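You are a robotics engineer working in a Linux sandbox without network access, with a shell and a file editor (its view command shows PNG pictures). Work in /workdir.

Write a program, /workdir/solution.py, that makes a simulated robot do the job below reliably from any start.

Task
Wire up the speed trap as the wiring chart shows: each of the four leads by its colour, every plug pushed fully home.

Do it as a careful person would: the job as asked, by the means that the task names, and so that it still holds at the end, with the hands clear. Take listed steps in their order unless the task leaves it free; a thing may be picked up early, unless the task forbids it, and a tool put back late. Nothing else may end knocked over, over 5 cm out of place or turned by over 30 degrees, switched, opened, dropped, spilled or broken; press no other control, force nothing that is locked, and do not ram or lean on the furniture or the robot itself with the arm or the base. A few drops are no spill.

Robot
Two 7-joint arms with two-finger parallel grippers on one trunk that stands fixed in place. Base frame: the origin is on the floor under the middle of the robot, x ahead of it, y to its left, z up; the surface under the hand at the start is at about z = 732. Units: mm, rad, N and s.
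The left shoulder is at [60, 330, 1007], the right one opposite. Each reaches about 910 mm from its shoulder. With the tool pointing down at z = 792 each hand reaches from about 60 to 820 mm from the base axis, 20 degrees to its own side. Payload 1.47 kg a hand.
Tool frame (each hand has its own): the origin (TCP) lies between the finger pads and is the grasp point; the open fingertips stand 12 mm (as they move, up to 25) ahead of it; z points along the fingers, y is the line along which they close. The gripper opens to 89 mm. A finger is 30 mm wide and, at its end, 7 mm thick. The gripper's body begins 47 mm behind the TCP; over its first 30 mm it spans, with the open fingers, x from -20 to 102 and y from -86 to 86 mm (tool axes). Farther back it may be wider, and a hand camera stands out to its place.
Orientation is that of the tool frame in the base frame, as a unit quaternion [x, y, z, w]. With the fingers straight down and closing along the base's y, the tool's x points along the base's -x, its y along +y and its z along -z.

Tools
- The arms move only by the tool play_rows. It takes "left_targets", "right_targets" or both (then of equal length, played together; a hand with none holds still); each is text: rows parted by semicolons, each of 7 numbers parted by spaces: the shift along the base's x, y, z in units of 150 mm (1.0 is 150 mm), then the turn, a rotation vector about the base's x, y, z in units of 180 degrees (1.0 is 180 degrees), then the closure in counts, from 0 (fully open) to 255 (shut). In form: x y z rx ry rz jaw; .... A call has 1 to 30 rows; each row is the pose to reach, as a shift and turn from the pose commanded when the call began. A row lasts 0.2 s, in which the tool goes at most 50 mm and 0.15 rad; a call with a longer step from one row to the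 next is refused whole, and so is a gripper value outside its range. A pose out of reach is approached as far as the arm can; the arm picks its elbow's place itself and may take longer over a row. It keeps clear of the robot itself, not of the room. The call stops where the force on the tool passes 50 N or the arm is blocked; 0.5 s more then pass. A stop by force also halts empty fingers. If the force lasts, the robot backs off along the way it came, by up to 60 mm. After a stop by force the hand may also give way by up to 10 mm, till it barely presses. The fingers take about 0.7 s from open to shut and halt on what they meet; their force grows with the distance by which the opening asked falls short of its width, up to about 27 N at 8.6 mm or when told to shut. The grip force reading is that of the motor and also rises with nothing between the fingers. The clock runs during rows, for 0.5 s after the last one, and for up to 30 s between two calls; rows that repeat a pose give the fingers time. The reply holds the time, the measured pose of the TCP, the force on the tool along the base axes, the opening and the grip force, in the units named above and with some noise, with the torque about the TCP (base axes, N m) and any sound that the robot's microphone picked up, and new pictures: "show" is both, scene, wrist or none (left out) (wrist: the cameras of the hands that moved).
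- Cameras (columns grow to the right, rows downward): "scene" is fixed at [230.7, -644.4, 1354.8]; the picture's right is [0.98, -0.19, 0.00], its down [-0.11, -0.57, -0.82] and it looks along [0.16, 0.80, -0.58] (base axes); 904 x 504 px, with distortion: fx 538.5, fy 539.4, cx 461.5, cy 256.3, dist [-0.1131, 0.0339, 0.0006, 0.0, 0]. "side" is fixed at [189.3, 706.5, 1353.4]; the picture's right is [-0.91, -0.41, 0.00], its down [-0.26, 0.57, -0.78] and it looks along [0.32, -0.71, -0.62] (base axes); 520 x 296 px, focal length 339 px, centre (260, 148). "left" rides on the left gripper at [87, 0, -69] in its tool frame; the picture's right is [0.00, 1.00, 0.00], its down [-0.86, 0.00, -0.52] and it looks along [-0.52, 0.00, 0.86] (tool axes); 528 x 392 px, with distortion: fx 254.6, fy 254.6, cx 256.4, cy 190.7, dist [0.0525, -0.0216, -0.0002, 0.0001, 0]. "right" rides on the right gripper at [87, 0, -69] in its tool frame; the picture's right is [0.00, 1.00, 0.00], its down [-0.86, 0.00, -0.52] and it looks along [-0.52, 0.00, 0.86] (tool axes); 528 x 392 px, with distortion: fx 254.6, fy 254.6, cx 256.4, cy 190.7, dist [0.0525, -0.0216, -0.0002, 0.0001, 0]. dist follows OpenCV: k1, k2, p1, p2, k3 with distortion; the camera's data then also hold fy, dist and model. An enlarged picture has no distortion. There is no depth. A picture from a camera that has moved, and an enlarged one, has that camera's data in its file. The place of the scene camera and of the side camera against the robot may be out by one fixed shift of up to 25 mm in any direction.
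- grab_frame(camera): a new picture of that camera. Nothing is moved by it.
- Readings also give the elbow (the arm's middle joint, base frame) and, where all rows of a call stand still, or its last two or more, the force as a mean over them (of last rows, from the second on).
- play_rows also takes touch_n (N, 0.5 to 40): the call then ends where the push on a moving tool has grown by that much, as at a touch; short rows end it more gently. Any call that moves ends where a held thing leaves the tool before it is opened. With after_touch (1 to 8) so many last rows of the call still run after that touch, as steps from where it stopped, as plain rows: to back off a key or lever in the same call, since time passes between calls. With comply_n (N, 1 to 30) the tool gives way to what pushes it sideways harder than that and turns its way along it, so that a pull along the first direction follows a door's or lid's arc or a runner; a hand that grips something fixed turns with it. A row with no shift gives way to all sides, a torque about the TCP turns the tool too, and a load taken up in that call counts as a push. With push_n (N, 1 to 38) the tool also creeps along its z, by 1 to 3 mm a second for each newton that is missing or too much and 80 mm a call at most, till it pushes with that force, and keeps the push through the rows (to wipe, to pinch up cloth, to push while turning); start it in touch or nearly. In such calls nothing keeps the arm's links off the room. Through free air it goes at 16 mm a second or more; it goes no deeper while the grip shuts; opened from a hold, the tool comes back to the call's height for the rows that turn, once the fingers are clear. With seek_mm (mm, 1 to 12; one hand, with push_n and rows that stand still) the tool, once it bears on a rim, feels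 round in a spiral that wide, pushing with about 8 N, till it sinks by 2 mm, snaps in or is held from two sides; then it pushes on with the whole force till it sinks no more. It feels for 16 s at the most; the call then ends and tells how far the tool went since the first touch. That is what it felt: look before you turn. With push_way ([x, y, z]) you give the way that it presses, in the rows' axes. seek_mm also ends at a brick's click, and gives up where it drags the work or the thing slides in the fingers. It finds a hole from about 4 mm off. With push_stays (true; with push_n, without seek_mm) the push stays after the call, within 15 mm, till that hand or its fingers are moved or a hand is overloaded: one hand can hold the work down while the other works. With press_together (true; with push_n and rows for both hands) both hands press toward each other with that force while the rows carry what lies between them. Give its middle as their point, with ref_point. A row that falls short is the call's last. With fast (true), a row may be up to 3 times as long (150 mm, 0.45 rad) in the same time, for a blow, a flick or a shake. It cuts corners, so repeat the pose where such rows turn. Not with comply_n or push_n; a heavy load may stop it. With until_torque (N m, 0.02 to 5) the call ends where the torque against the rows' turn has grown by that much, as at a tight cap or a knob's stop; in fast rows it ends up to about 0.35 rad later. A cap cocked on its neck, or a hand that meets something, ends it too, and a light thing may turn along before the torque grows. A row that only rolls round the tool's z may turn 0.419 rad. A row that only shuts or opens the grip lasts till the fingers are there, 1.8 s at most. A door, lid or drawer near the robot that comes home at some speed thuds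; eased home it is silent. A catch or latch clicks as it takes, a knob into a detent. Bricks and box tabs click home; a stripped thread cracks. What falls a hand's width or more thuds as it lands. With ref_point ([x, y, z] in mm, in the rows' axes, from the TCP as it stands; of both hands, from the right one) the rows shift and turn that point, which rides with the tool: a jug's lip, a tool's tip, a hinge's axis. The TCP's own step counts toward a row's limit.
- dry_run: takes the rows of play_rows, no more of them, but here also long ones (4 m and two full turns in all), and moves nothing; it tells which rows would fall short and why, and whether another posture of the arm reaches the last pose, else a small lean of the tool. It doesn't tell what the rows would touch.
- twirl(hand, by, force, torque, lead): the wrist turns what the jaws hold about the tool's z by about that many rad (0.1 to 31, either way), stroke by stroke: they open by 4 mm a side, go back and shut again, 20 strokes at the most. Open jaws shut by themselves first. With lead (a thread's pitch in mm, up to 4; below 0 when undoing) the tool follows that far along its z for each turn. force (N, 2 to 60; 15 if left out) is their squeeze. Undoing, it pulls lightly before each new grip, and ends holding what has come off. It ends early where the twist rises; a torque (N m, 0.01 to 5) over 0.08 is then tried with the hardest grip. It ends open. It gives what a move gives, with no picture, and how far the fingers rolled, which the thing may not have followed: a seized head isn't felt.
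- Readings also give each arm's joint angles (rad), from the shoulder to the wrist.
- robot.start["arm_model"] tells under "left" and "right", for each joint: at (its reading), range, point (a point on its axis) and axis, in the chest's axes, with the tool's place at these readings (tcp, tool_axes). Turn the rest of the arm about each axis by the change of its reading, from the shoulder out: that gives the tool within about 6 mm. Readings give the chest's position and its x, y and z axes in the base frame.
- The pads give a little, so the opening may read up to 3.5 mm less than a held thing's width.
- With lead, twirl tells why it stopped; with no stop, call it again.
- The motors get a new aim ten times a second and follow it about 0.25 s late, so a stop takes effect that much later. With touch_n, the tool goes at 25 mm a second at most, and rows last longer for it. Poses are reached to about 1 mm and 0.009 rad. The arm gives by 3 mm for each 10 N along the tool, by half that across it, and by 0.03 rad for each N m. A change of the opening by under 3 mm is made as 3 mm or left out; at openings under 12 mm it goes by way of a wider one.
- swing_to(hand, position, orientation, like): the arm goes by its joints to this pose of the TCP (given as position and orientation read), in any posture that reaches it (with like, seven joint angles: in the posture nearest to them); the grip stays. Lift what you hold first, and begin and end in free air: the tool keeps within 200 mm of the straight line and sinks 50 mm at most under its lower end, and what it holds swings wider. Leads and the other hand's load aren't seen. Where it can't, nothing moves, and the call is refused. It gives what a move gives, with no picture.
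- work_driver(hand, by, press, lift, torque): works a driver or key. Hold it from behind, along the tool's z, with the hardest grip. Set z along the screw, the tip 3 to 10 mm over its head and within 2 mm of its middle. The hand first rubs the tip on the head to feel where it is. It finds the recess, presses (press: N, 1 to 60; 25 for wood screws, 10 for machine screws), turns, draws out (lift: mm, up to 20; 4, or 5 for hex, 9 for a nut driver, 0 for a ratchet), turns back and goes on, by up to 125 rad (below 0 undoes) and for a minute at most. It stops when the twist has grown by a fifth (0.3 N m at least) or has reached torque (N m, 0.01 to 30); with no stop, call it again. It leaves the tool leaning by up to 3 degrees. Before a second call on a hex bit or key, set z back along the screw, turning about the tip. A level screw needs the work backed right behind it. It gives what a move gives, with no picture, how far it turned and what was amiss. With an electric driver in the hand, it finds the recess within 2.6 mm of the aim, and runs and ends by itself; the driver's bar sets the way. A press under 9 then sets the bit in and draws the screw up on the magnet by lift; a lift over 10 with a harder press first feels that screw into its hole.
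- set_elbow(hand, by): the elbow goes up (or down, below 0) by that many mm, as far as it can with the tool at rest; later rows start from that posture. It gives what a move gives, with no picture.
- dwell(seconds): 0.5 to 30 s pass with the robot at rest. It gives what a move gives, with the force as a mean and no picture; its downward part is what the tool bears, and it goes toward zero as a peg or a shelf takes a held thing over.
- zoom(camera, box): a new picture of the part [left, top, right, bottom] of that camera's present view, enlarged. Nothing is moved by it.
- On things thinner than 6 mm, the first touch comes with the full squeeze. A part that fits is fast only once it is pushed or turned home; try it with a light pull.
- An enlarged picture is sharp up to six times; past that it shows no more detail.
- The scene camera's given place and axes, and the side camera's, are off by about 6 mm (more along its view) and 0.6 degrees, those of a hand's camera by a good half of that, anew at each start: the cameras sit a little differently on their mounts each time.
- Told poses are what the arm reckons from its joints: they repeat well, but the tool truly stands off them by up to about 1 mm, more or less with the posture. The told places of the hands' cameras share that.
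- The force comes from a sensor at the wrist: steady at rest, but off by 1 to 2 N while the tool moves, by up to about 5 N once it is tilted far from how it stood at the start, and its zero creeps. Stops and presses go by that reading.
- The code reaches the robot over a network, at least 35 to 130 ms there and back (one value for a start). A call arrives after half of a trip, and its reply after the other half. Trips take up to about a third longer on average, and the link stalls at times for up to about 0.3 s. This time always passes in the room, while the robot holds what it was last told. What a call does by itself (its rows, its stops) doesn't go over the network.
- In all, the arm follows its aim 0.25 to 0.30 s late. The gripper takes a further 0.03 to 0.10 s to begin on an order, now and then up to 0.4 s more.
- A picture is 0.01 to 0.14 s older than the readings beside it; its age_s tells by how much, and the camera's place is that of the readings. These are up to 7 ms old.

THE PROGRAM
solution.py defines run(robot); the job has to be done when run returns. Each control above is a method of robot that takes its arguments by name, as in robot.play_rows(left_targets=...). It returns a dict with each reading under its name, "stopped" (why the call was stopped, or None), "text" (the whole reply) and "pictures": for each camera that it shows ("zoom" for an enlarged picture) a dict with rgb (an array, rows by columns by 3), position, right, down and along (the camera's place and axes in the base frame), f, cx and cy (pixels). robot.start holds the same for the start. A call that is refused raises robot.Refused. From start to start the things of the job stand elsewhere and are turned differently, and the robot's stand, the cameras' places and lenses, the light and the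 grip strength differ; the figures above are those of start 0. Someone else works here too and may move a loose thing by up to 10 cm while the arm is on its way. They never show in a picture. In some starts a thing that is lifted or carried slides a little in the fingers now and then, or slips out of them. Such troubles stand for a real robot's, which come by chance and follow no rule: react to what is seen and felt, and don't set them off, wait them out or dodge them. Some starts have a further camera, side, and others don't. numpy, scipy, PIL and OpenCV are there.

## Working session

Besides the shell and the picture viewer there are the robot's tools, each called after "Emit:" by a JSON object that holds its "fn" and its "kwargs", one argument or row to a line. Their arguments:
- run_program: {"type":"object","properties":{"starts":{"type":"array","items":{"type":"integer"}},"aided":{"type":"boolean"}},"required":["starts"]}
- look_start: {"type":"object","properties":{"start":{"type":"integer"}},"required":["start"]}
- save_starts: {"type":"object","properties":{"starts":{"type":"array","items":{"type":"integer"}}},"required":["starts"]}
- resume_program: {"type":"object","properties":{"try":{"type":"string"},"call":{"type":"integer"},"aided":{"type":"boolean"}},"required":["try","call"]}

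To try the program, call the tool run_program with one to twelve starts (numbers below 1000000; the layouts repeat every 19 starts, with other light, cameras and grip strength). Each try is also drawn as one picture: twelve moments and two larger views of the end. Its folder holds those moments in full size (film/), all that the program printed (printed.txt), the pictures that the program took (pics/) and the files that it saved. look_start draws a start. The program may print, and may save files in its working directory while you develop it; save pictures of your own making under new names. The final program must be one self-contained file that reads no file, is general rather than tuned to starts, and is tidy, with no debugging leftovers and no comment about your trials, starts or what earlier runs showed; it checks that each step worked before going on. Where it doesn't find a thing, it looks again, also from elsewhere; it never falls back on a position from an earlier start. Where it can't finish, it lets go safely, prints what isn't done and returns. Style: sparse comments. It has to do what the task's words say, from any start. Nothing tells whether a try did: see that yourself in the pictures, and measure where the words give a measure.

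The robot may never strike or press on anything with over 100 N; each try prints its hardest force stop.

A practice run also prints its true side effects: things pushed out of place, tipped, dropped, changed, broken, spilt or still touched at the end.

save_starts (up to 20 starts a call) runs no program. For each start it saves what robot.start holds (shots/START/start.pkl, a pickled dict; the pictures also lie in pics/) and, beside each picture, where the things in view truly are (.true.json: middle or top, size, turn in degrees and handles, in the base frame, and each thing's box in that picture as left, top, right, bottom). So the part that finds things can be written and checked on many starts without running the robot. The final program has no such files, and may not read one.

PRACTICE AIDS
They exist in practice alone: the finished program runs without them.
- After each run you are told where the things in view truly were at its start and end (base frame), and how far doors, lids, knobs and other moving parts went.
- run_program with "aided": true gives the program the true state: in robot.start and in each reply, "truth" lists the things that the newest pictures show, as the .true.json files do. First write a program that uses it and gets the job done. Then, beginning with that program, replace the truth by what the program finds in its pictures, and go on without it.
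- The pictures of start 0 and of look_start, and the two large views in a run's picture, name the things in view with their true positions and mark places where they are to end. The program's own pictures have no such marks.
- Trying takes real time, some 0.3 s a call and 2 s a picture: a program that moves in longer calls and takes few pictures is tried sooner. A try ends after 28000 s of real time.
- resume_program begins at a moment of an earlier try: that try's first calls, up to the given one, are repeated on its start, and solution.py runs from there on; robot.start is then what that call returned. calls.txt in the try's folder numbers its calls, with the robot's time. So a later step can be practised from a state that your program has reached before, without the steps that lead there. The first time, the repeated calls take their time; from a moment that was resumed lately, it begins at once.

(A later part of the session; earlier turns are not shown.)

View /workdir/ends_b.png

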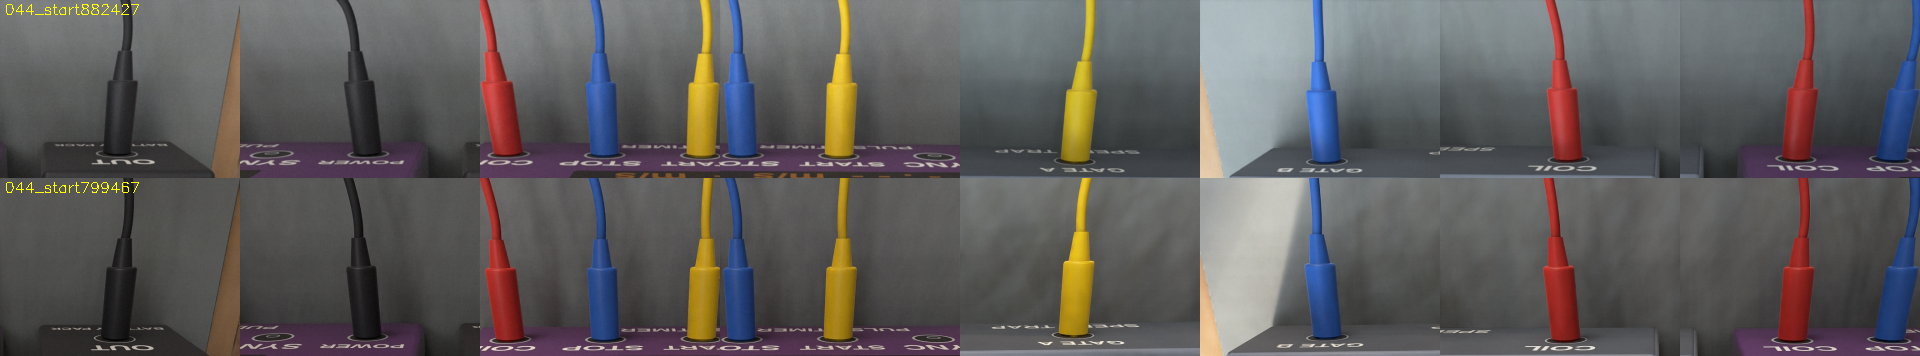

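Emit:
{"fn": "run_program", "kwargs": {
  "starts": [373765,380944,966841,755214,728539,586805,224809,666570,494512,844331,879736,566124]
}}

```text
start 373765: the program ran to its end; ended at 838 s after 506 calls; force stops 0; side effects: none; picture: runs/045_start373765/film.png
truly, at the start (base frame, mm): yellow lead middle [342.0, -181.0, 735.0]; yellow plug middle [332.0, 46.0, 738.0], turned 13.0 degrees; yellow plug middle [352.0, -409.0, 738.0], turned 150.0 degrees; blue lead middle [505.0, -207.0, 735.0]; blue plug middle [539.0, 26.0, 738.0], turned 12.0 degrees; blue plug middle [470.0, -440.0, 738.0], turned 4.0 degrees; red lead middle [507.0, -226.0, 737.0]; red plug middle [493.0, -71.0, 738.0], turned 6.0 degrees; red plug middle [507.0, -382.0, 738.0], turned 176.0 degrees; black lead middle [509.0, -51.0, 735.0]; black plug middle [538.0, 102.0, 738.0], turned 140.0 degrees; black plug middle [480.0, -204.0, 738.0], turned 107.0 degrees; new coil middle [460.0, -550.0, 755.0], turned -82.0 degrees; scrap tray middle [600.0, -550.0, 746.0], turned -90.0 degrees
truly, at the end (base frame, mm): yellow lead middle [451.0, -149.0, 749.0]; yellow plug middle [558.0, -28.0, 768.0], turned 74.0 degrees; yellow plug middle [558.0, -268.0, 768.0], turned 92.0 degrees; blue lead middle [454.0, -211.0, 748.0]; blue plug middle [558.0, -70.0, 768.0], turned -89.0 degrees; blue plug middle [558.0, -348.0, 768.0], turned 92.0 degrees; red lead middle [473.0, -155.0, 758.0]; red plug middle [556.0, -112.0, 768.0], turned 89.0 degrees; red plug middle [556.0, -193.0, 768.0], turned 90.0 degrees; black lead middle [472.0, 93.0, 752.0]; black plug middle [556.0, 130.0, 768.0], turned -99.0 degrees; black plug middle [556.0, 56.0, 768.0], turned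 -79.0 degrees; new coil middle [460.0, -550.0, 755.0], turned -82.0 degrees; scrap tray middle [600.0, -550.0, 746.0], turned -90.0 degrees
All four leads are plugged in.

start 380944: the program ran to its end; ended at 674 s after 435 calls; force stops 0; side effects: none; picture: runs/045_start380944/film.png
truly, at the start (base frame, mm): yellow lead middle [232.0, 18.0, 735.0]; yellow plug middle [230.0, 246.0, 738.0], turned 7.0 degrees; yellow plug middle [234.0, -210.0, 738.0], turned 20.0 degrees; blue lead middle [400.0, -139.0, 735.0]; blue plug middle [395.0, 96.0, 738.0], turned 12.0 degrees; blue plug middle [402.0, -374.0, 738.0], turned 11.0 degrees; red lead middle [389.0, 25.0, 736.0]; red plug middle [342.0, 173.0, 738.0], turned 14.0 degrees; red plug middle [431.0, -124.0, 738.0], turned -174.0 degrees; black lead middle [358.0, 98.0, 738.0]; black plug middle [326.0, 250.0, 738.0], turned -170.0 degrees; black plug middle [362.0, -57.0, 738.0], turned 1.0 degrees
truly, at the end (base frame, mm): yellow lead middle [351.0, -48.0, 751.0]; yellow plug middle [458.0, 72.0, 768.0], turned 92.0 degrees; yellow plug middle [458.0, -168.0, 768.0], turned -85.0 degrees; blue lead middle [354.0, -112.0, 748.0]; blue plug middle [458.0, 30.0, 768.0], turned -87.0 degrees; blue plug middle [458.0, -248.0, 768.0], turned 91.0 degrees; red lead middle [372.0, -48.0, 754.0]; red plug middle [456.0, -12.0, 768.0], turned -92.0 degrees; red plug middle [456.0, -93.0, 768.0], turned -85.0 degrees; black lead middle [370.0, 193.0, 759.0]; black plug middle [456.0, 230.0, 768.0], turned 94.0 degrees; black plug middle [455.0, 156.0, 769.0], turned 79.0 degrees; new coil middle [360.0, -450.0, 755.0], turned -82.0 degrees; scrap tray middle [500.0, -450.0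, 746.0], turned -90.0 degrees; clamp nut middle [464.0, -670.0, 804.0], turned -90.0 degrees; clamp bridge middle [510.0, -670.0, 802.0], turned -90.0 degrees
All four leads are plugged in.

start 966841: the program ran to its end; ended at 703 s after 428 calls; force stops 0; side effects: none; picture: runs/045_start966841/film.png
truly, at the start (base frame, mm): yellow lead middle [280.0, -70.0, 735.0]; yellow plug middle [281.0, 158.0, 738.0], turned 6.0 degrees; yellow plug middle [280.0, -298.0, 738.0], turned 19.0 degrees; blue lead middle [349.0, -193.0, 734.0]; blue plug middle [365.0, 42.0, 738.0], turned 174.0 degrees; blue plug middle [334.0, -429.0, 737.0], turned 19.0 degrees; red lead middle [419.0, -219.0, 735.0]; red plug middle [383.0, -67.0, 738.0], turned -175.0 degrees; red plug middle [455.0, -370.0, 738.0], turned 174.0 degrees; black lead middle [408.0, 5.0, 735.0]; black plug middle [367.0, 155.0, 738.0], turned 168.0 degrees; black plug middle [449.0, -146.0, 738.0], turned 42.0 degrees; new coil middle [410.0, -550.0, 755.0], turned -82.0 degrees
truly, at the end (base frame, mm): yellow lead middle [401.0, -149.0, 751.0]; yellow plug middle [508.0, -28.0, 768.0], turned 93.0 degrees; yellow plug middle [508.0, -268.0, 768.0], turned -28.0 degrees; blue lead middle [404.0, -211.0, 747.0]; blue plug middle [508.0, -70.0, 768.0], turned 77.0 degrees; blue plug middle [508.0, -348.0, 768.0], turned 96.0 degrees; red lead middle [421.0, -150.0, 756.0]; red plug middle [506.0, -112.0, 768.0], turned -113.0 degrees; red plug middle [506.0, -193.0, 768.0], turned -89.0 degrees; black lead middle [422.0, 97.0, 756.0]; black plug middle [506.0, 130.0, 769.0], turned 116.0 degrees; black plug middle [506.0, 56.0, 769.0], turned -84.0 degrees;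 new coil middle [410.0, -550.0, 755.0], turned -82.0 degrees; scrap tray middle [550.0, -550.0, 746.0], turned -90.0 degrees; clamp nut middle [514.0, -770.0, 804.0], turned -90.0 degrees
All four leads are plugged in.

start 755214: the program ran to its end; ended at 836 s after 477 calls; force stops 0; side effects: none; picture: runs/045_start755214/film.png
truly, at the start (base frame, mm): yellow lead middle [417.0, -201.0, 734.0]; yellow plug middle [460.0, 23.0, 738.0], turned 172.0 degrees; yellow plug middle [376.0, -426.0, 736.0], turned -5.0 degrees; blue lead middle [395.0, -182.0, 736.0]; blue plug middle [381.0, 54.0, 738.0], turned 5.0 degrees; blue plug middle [413.0, -418.0, 737.0], turned -149.0 degrees; red lead middle [406.0, -193.0, 736.0]; red plug middle [343.0, -53.0, 738.0], turned 30.0 degrees; red plug middle [445.0, -343.0, 738.0], turned -171.0 degrees; black lead middle [384.0, -10.0, 735.0]; black plug middle [333.0, 136.0, 738.0], turned 180.0 degrees; black plug middle [435.0, -158.0, 738.0], turned 12.0 degrees; new coil middle [410.0, -550.0, 755.0], turned -82.0 degrees
truly, at the end (base frame, mm): yellow lead middle [402.0, -154.0, 749.0]; yellow plug middle [508.0, -28.0, 768.0], turned -95.0 degrees; yellow plug middle [508.0, -268.0, 768.0], turned 102.0 degrees; blue lead middle [404.0, -204.0, 750.0]; blue plug middle [508.0, -70.0, 768.0], turned 92.0 degrees; blue plug middle [508.0, -348.0, 768.0], turned -89.0 degrees; red lead middle [423.0, -149.0, 753.0]; red plug middle [506.0, -112.0, 768.0], turned -101.0 degrees; red plug middle [506.0, -193.0, 768.0], turned 90.0 degrees; black lead middle [422.0, 90.0, 751.0]; black plug middle [506.0, 130.0, 768.0], turned 95.0 degrees; black plug middle [506.0, 56.0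, 768.0], turned -90.0 degrees; new coil middle [410.0, -550.0, 755.0], turned -82.0 degrees; scrap tray middle [550.0, -550.0, 746.0], turned -90.0 degrees; clamp nut middle [514.0, -770.0, 804.0], turned -90.0 degrees
All four leads are plugged in.

start 728539: the program ran to its end; ended at 698 s after 450 calls; force stops 0; side effects: none; picture: runs/045_start728539/film.png
truly, at the start (base frame, mm): yellow lead middle [260.0, -110.0, 735.0]; yellow plug middle [262.0, 118.0, 738.0], turned 6.0 degrees; yellow plug middle [257.0, -338.0, 738.0], turned 18.0 degrees; blue lead middle [391.0, -88.0, 735.0]; blue plug middle [413.0, 147.0, 738.0], turned 163.0 degrees; blue plug middle [366.0, -323.0, 738.0], turned 6.0 degrees; red lead middle [402.0, -119.0, 737.0]; red plug middle [368.0, 33.0, 738.0], turned 12.0 degrees; red plug middle [427.0, -273.0, 738.0], turned -175.0 degrees; black lead middle [345.0, 4.0, 735.0]; black plug middle [309.0, 155.0, 738.0], turned -176.0 degrees; black plug middle [363.0, -150.0, 738.0], turned 8.0 degrees; wiring chart middle [784.0, -60.0, 923.0], turned -90.0 degrees; new coil middle [360.0, -500.0, 755.0], turned -82.0 degrees
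truly, at the end (base frame, mm): yellow lead middle [351.0, -99.0, 751.0]; yellow plug middle [458.0, 22.0, 768.0], turned 94.0 degrees; yellow plug middle [458.0, -218.0, 768.0], turned 91.0 degrees; blue lead middle [353.0, -159.0, 748.0]; blue plug middle [458.0, -20.0, 768.0], turned -88.0 degrees; blue plug middle [458.0, -298.0, 768.0], turned 91.0 degrees; red lead middle [373.0, -98.0, 754.0]; red plug middle [456.0, -62.0, 768.0], turned -92.0 degrees; red plug middle [456.0, -143.0, 768.0], turned -89.0 degrees; black lead middle [372.0, 148.0, 755.0]; black plug middle [456.0, 180.0, 768.0], turned 123.0 degrees; black plug middle [456.0, 106.0, 768.0], turned -86.0 degrees; new coil middle [360.0, -500.0, 755.0], turned -82.0 degrees; scrap tray middle [500.0, -500.0, 746.0], turned -90.0 degrees; clamp nut middle [464.0, -720.0, 804.0], turned -90.0 degrees; clamp bridge middle [510.0, -720.0, 802.0], turned -90.0 degrees
All four leads are plugged in.

start 586805: the program ran to its end; ended at 844 s after 502 calls; force stops 0; side effects: none; picture: runs/045_start586805/film.png
truly, at the start (base frame, mm): yellow lead middle [364.0, -124.0, 735.0]; yellow plug middle [394.0, 99.0, 738.0], turned 176.0 degrees; yellow plug middle [330.0, -347.0, 738.0], turned -13.0 degrees; blue lead middle [365.0, -63.0, 735.0]; blue plug middle [317.0, 167.0, 738.0], turned 15.0 degrees; blue plug middle [415.0, -294.0, 738.0], turned 162.0 degrees; red lead middle [363.0, -95.0, 736.0]; red plug middle [444.0, 37.0, 738.0], turned 150.0 degrees; red plug middle [320.0, -239.0, 738.0], turned 0.0 degrees; black lead middle [413.0, 23.0, 736.0]; black plug middle [438.0, 177.0, 738.0], turned -10.0 degrees; black plug middle [403.0, -132.0,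 738.0], turned 178.0 degrees; wiring chart middle [782.0, -14.0, 923.0], turned -89.0 degrees; new coil middle [360.0, -450.0, 755.0], turned -82.0 degrees; scrap tray middle [500.0, -450.0, 746.0], turned -90.0 degrees
truly, at the end (base frame, mm): yellow lead middle [351.0, -53.0, 748.0]; yellow plug middle [458.0, 72.0, 768.0], turned -99.0 degrees; yellow plug middle [458.0, -168.0, 768.0], turned -94.0 degrees; blue lead middle [353.0, -105.0, 747.0]; blue plug middle [458.0, 30.0, 768.0], turned -49.0 degrees; blue plug middle [458.0, -248.0, 768.0], turned 103.0 degrees; red lead middle [373.0, -55.0, 755.0]; red plug middle [456.0, -12.0, 768.0], turned -90.0 degrees; red plug middle [456.0, -93.0, 768.0], turned -81.0 degrees; black lead middle [381.0, 166.0, 770.0]; black plug middle [456.0, 230.0, 768.0], turned -90.0 degrees; black plug middle [456.0, 156.0, 768.0], turned -90.0 degrees; new coil middle [360.0, -450.0, 755.0], turned -82.0 degrees; scrap tray middle [500.0, -450.0, 746.0], turned -90.0 degrees; clamp nut middle [464.0, -670.0, 804.0], turned -90.0 degrees; clamp bridge middle [510.0, -670.0, 802.0], turned -90.0 degrees
All four leads are plugged in.

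start 224809: the program ran to its end; ended at 768 s after 485 calls; force stops 0; side effects: none; picture: runs/045_start224809/film.png
truly, at the start (base frame, mm): yellow lead middle [357.0, -32.0, 735.0]; yellow plug middle [329.0, 193.0, 738.0], turned 17.0 degrees; yellow plug middle [345.0, -257.0, 738.0], turned 0.0 degrees; blue lead middle [413.0, -122.0, 735.0]; blue plug middle [408.0, 113.0, 738.0], turned 9.0 degrees; blue plug middle [418.0, -359.0, 738.0], turned 44.0 degrees; red lead middle [335.0, -114.0, 735.0]; red plug middle [337.0, 42.0, 738.0], turned 13.0 degrees; red plug middle [329.0, -270.0, 738.0], turned 172.0 degrees; black lead middle [374.0, 98.0, 735.0]; black plug middle [394.0, 252.0, 738.0], turned 172.0 degrees; black plug middle [354.0, -56.0, 738.0], turned -11.0 degrees; new coil middle [360.0, -450.0, 755.0], turned -82.0 degrees; scrap tray middle [500.0, -450.0, 746.0], turned -90.0 degrees; wiring chart middle [785.0, -8.0, 923.0], turned -90.0 degrees
truly, at the end (base frame, mm): yellow lead middle [351.0, -49.0, 749.0]; yellow plug middle [458.0, 72.0, 768.0], turned 133.0 degrees; yellow plug middle [458.0, -168.0, 768.0], turned 90.0 degrees; blue lead middle [354.0, -111.0, 747.0]; blue plug middle [458.0, 30.0, 768.0], turned -88.0 degrees; blue plug middle [458.0, -248.0, 768.0], turned 127.0 degrees; red lead middle [371.0, -50.0, 760.0]; red plug middle [456.0, -12.0, 768.0], turned 90.0 degrees; red plug middle [456.0, -93.0, 768.0], turned -73.0 degrees; black lead middle [372.0, 197.0, 753.0]; black plug middle [456.0, 230.0, 768.0], turned 94.0 degrees; black plug middle [456.0, 156.0, 768.0], turned -94.0 degrees; new coil middle [360.0, -450.0, 755.0], turned -82.0 degrees; scrap tray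 middle [500.0, -450.0, 746.0], turned -90.0 degrees; clamp nut middle [464.0, -670.0, 804.0], turned -90.0 degrees; clamp bridge middle [510.0, -670.0, 802.0], turned -90.0 degrees
All four leads are plugged in.

start 666570: the program ran to its end; ended at 695 s after 439 calls; force stops 0; side effects: none; picture: runs/045_start666570/film.png
truly, at the start (base frame, mm): yellow lead middle [261.0, -46.0, 735.0]; yellow plug middle [263.0, 181.0, 738.0], turned 6.0 degrees; yellow plug middle [259.0, -275.0, 738.0], turned 18.0 degrees; blue lead middle [304.0, -170.0, 735.0]; blue plug middle [303.0, 66.0, 738.0], turned 6.0 degrees; blue plug middle [304.0, -406.0, 738.0], turned 7.0 degrees; red lead middle [416.0, -222.0, 735.0]; red plug middle [428.0, -67.0, 738.0], turned 175.0 degrees; red plug middle [405.0, -377.0, 738.0], turned 11.0 degrees; black lead middle [383.0, -36.0, 735.0]; black plug middle [369.0, 119.0, 738.0], turned 156.0 degrees; black plug middle [397.0, -191.0, 738.0], turned 54.0 degrees; new coil middle [360.0, -500.0, 755.0], turned -82.0 degrees; wiring chart middle [791.0, -50.0, 923.0], turned -89.0 degrees; scrap tray middle [500.0, -500.0, 746.0], turned -90.0 degrees
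truly, at the end (base frame, mm): yellow lead middle [351.0, -98.0, 751.0]; yellow plug middle [458.0, 22.0, 768.0], turned 90.0 degrees; yellow plug middle [458.0, -218.0, 768.0], turned -51.0 degrees; blue lead middle [354.0, -162.0, 748.0]; blue plug middle [458.0, -20.0, 768.0], turned -87.0 degrees; blue plug middle [458.0, -298.0, 768.0], turned 94.0 degrees; red lead middle [372.0, -110.0, 761.0]; red plug middle [456.0, -62.0, 768.0], turned -86.0 degrees; red plug middle [456.0, -143.0, 768.0], turned 104.0 degrees; black lead middle [372.0, 147.0, 754.0]; black plug middle [456.0, 180.0, 768.0], turned -123.0 degrees; black plug middle [456.0, 106.0, 768.0], turned -85.0 degrees; new coil middle [360.0, -500.0, 755.0], turned -82.0 degrees; scrap tray middle [500.0, -500.0, 746.0], turned -90.0 degrees; clamp nut middle [464.0, -720.0, 804.0], turned -90.0 degrees; clamp bridge middle [510.0, -720.0, 802.0], turned -90.0 degrees
All four leads are plugged in.

start 494512: the program ran to its end; ended at 821 s after 485 calls; force stops 0; side effects: none; picture: runs/045_start494512/film.png
truly, at the start (base frame, mm): yellow lead middle [228.0, 80.0, 735.0]; yellow plug middle [219.0, 308.0, 738.0], turned 9.0 degrees; yellow plug middle [238.0, -148.0, 738.0], turned 21.0 degrees; blue lead middle [394.0, 5.0, 737.0]; blue plug middle [442.0, 233.0, 738.0], turned -2.0 degrees; blue plug middle [344.0, -225.0, 737.0], turned -160.0 degrees; red lead middle [387.0, 32.0, 735.0]; red plug middle [343.0, 181.0, 738.0], turned -169.0 degrees; red plug middle [431.0, -118.0, 738.0], turned 27.0 degrees; black lead middle [421.0, 161.0, 735.0]; black plug middle [397.0, 314.0, 738.0], turned 32.0 degrees; black plug middle [438.0, 6.0, 738.0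], turned 169.0 degrees; new coil middle [360.0, -350.0, 755.0], turned -82.0 degrees; scrap tray middle [500.0, -350.0, 746.0], turned -90.0 degrees
truly, at the end (base frame, mm): yellow lead middle [351.0, 50.0, 749.0]; yellow plug middle [458.0, 172.0, 768.0], turned -89.0 degrees; yellow plug middle [458.0, -68.0, 768.0], turned -107.0 degrees; blue lead middle [354.0, -7.0, 751.0]; blue plug middle [458.0, 130.0, 768.0], turned 91.0 degrees; blue plug middle [458.0, -148.0, 768.0], turned 89.0 degrees; red lead middle [372.0, 48.0, 754.0]; red plug middle [456.0, 88.0, 768.0], turned -94.0 degrees; red plug middle [456.0, 7.0, 768.0], turned -89.0 degrees; black lead middle [374.0, 299.0, 753.0]; black plug middle [456.0, 330.0, 768.0], turned -107.0 degrees; black plug middle [456.0, 256.0, 768.0], turned -82.0 degrees; new coil middle [360.0, -350.0, 755.0], turned -82.0 degrees; clamp nut middle [464.0, -570.0, 804.0], turned -90.0 degrees; clamp bridge middle [510.0, -570.0, 802.0], turned -90.0 degrees; burnt coil middle [510.0, -570.0, 765.0], turned -90.0 degrees
All four leads are plugged in.

start 844331: the program ran to its end; ended at 871 s after 524 calls; force stops 0; side effects: none; picture: runs/045_start844331/film.png
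truly, at the start (base frame, mm): yellow lead middle [364.0, -124.0, 735.0]; yellow plug middle [394.0, 99.0, 738.0], turned 176.0 degrees; yellow plug middle [330.0, -347.0, 738.0], turned -13.0 degrees; blue lead middle [365.0, -63.0, 735.0]; blue plug middle [317.0, 167.0, 738.0], turned 15.0 degrees; blue plug middle [415.0, -294.0, 738.0], turned 162.0 degrees; red lead middle [363.0, -95.0, 736.0]; red plug middle [444.0, 37.0, 738.0], turned 150.0 degrees; red plug middle [320.0, -239.0, 738.0], turned 0.0 degrees; black lead middle [413.0, 23.0, 736.0]; black plug middle [438.0, 177.0, 738.0], turned -10.0 degrees; black plug middle [403.0, -132.0, 738.0], turned 178.0 degrees; wiring chart middle [782.0, -14.0, 923.0], turned -89.0 degrees; new coil middle [360.0, -450.0, 755.0], turned -82.0 degrees
truly, at the end (base frame, mm): yellow lead middle [351.0, -52.0, 748.0]; yellow plug middle [458.0, 72.0, 768.0], turned -83.0 degrees; yellow plug middle [458.0, -168.0, 768.0], turned 93.0 degrees; blue lead middle [353.0, -104.0, 748.0]; blue plug middle [458.0, 30.0, 768.0], turned -52.0 degrees; blue plug middle [458.0, -248.0, 768.0], turned -107.0 degrees; red lead middle [371.0, -50.0, 756.0]; red plug middle [456.0, -12.0, 768.0], turned -93.0 degrees; red plug middle [456.0, -93.0, 768.0], turned 89.0 degrees; black lead middle [372.0, 182.0, 758.0]; black plug middle [456.0, 230.0, 768.0], turned -90.0 degrees; black plug middle [456.0, 156.0, 768.0], turned -90.0 degrees; new coil middle [360.0, -450.0, 755.0], turned -82.0 degrees; scrap tray middle [500.0, -450.0, 746.0], turned -90.0 degrees; clamp nut middle [464.0, -670.0, 804.0], turned -90.0 degrees; clamp bridge middle [510.0, -670.0, 802.0], turned -90.0 degrees
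Trying again: the cable is caught.
Trying again: the cable is caught.
All four leads are plugged in.

start 879736: the program ran to its end; ended at 826 s after 498 calls; force stops 0; side effects: none; picture: runs/045_start879736/film.png
truly, at the start (base frame, mm): yellow lead middle [225.0, -1.0, 735.0]; yellow plug middle [223.0, 227.0, 738.0], turned 7.0 degrees; yellow plug middle [227.0, -229.0, 738.0], turned 22.0 degrees; blue lead middle [421.0, -55.0, 735.0]; blue plug middle [444.0, 180.0, 738.0], turned 1.0 degrees; blue plug middle [405.0, -291.0, 738.0], turned -1.0 degrees; red lead middle [397.0, -153.0, 738.0]; red plug middle [459.0, -11.0, 738.0], turned 160.0 degrees; red plug middle [339.0, -297.0, 738.0], turned -22.0 degrees; black lead middle [404.0, 52.0, 736.0]; black plug middle [364.0, 202.0, 738.0], turned 12.0 degrees; black plug middle [459.0, -95.0, 738.0], turned -147.0 degrees; wiring chart middle [786.0, -12.0, 923.0], turned -88.0 degrees; new coil middle [360.0, -450.0, 755.0], turned -82.0 degrees; scrap tray middle [500.0, -450.0, 746.0], turned -90.0 degrees
truly, at the end (base frame, mm): yellow lead middle [350.0, -49.0, 749.0]; yellow plug middle [458.0, 72.0, 768.0], turned -52.0 degrees; yellow plug middle [458.0, -168.0, 768.0], turned 130.0 degrees; blue lead middle [353.0, -108.0, 747.0]; blue plug middle [458.0, 30.0, 768.0], turned -88.0 degrees; blue plug middle [458.0, -248.0, 768.0], turned 101.0 degrees; red lead middle [372.0, -54.0, 760.0]; red plug middle [456.0, -12.0, 768.0], turned 90.0 degrees; red plug middle [456.0, -93.0, 768.0], turned 90.0 degrees; black lead middle [373.0, 194.0, 751.0]; black plug middle [456.0, 230.0, 768.0], turned -93.0 degrees; black plug middle [456.0, 156.0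, 769.0], turned -86.0 degrees; new coil middle [360.0, -450.0, 755.0], turned -82.0 degrees; scrap tray middle [500.0, -450.0, 746.0], turned -90.0 degrees; clamp nut middle [464.0, -670.0, 804.0], turned -90.0 degrees; clamp bridge middle [510.0, -670.0, 802.0], turned -90.0 degrees
All four leads are plugged in.

start 566124: the program ran to its end; ended at 737 s after 443 calls; force stops 0; side effects: none; picture: runs/045_start566124/film.png
truly, at the start (base frame, mm): yellow lead middle [226.0, 54.0, 735.0]; yellow plug middle [222.0, 282.0, 738.0], turned 8.0 degrees; yellow plug middle [231.0, -174.0, 738.0], turned 20.0 degrees; blue lead middle [354.0, 22.0, 735.0]; blue plug middle [331.0, 257.0, 738.0], turned 11.0 degrees; blue plug middle [378.0, -213.0, 738.0], turned 12.0 degrees; red lead middle [324.0, 23.0, 735.0]; red plug middle [318.0, 178.0, 738.0], turned 177.0 degrees; red plug middle [331.0, -133.0, 738.0], turned 107.0 degrees; black lead middle [414.0, 101.0, 735.0]; black plug middle [434.0, 255.0, 738.0], turned 145.0 degrees; black plug middle [393.0, -54.0, 738.0], turned 19.0 degrees; new coil middle [360.0, -400.0, 755.0], turned -82.0 degrees; wiring chart middle [784.0, 40.0, 923.0], turned -90.0 degrees; scrap tray middle [500.0, -400.0, 746.0], turned -90.0 degrees
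truly, at the end (base frame, mm): yellow lead middle [350.0, 0.0, 749.0]; yellow plug middle [458.0, 122.0, 768.0], turned -30.0 degrees; yellow plug middle [458.0, -118.0, 768.0], turned 93.0 degrees; blue lead middle [353.0, -59.0, 747.0]; blue plug middle [458.0, 80.0, 768.0], turned -70.0 degrees; blue plug middle [458.0, -198.0, 768.0], turned 97.0 degrees; red lead middle [373.0, 1.0, 753.0]; red plug middle [456.0, 38.0, 768.0], turned -90.0 degrees; red plug middle [456.0, -43.0, 768.0], turned 93.0 degrees; black lead middle [371.0, 236.0, 760.0]; black plug middle [456.0, 280.0, 768.0], turned -88.0 degrees; black plug middle [456.0, 206.0, 768.0], turned 92.0 degrees; new coil middle [360.0, -400.0, 755.0], turned -82.0 degrees; clamp nut middle [464.0, -620.0, 804.0], turned -90.0 degrees; scrap tray middle [500.0, -400.0, 746.0], turned -90.0 degrees; clamp bridge middle [510.0, -620.0, 802.0], turned -90.0 degrees
Trying again: the cable is caught.
All four leads are plugged in.
```

View /workdir/runs/045_start844331/film.png

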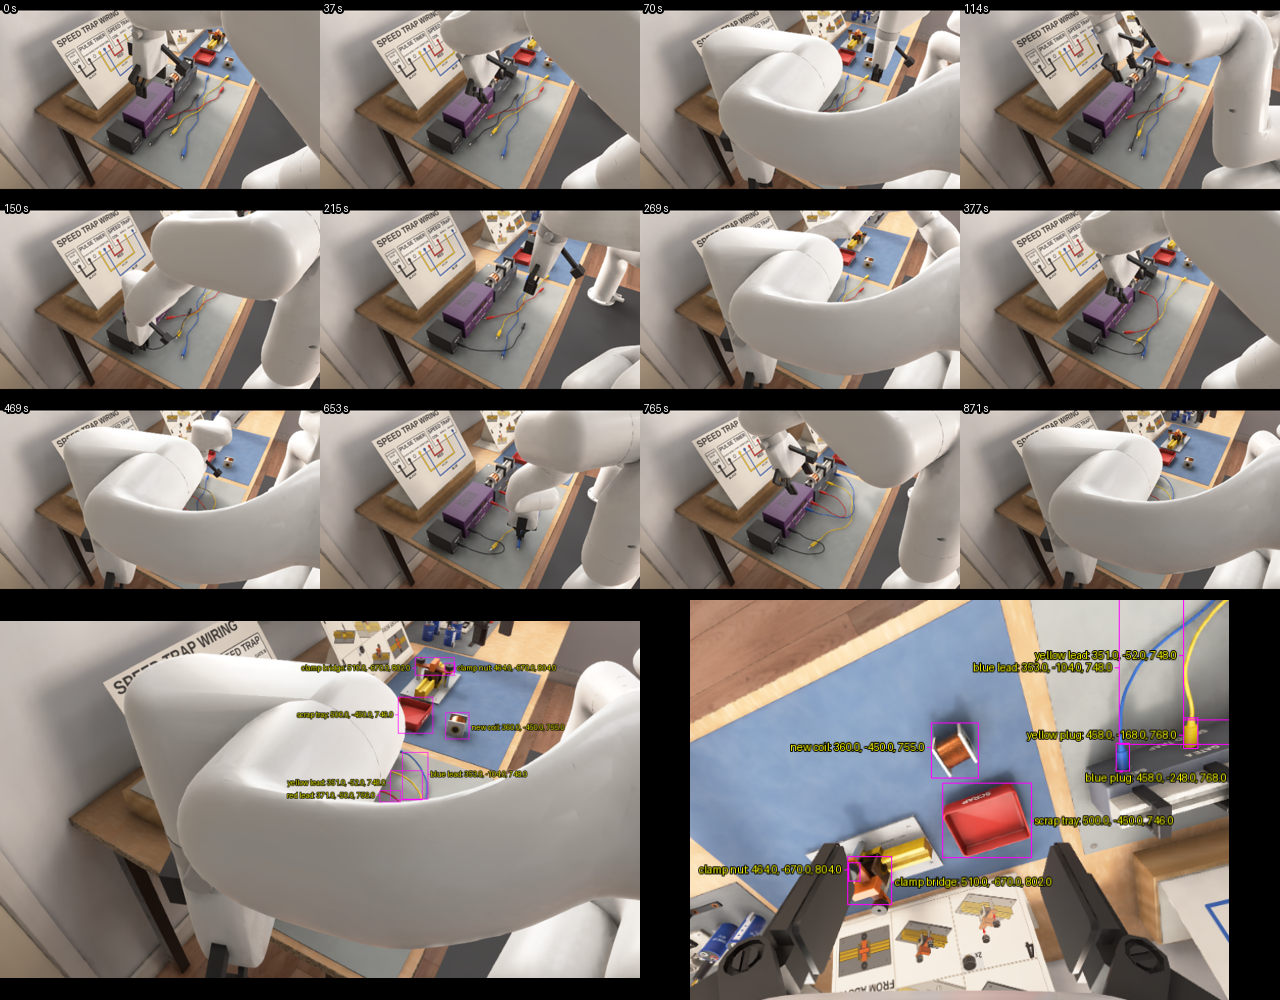

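```bash
cd /workdir && md5sum solution.py runs/045_start844331/solution.py && grep -n "^import\|^from" solution.py && grep -n "open(\|truth\|pickle" solution.py; cat runs/045_*/printed.txt | sort | uniq -c
```

```text
4ed21befa7044c58ced3eb9c7bd845d1  solution.py
4ed21befa7044c58ced3eb9c7bd845d1  runs/045_start844331/solution.py
6:from collections import namedtuple
8:import cv2
9:import numpy as np
10:from scipy import ndimage as ndi
11:from scipy.optimize import least_squares
12:from scipy.sparse import coo_matrix
13:from scipy.sparse.csgraph import dijkstra
14:from scipy.spatial.transform import Rotation
     12 All four leads are plugged in.
      3 Trying again: the cable is caught.
```

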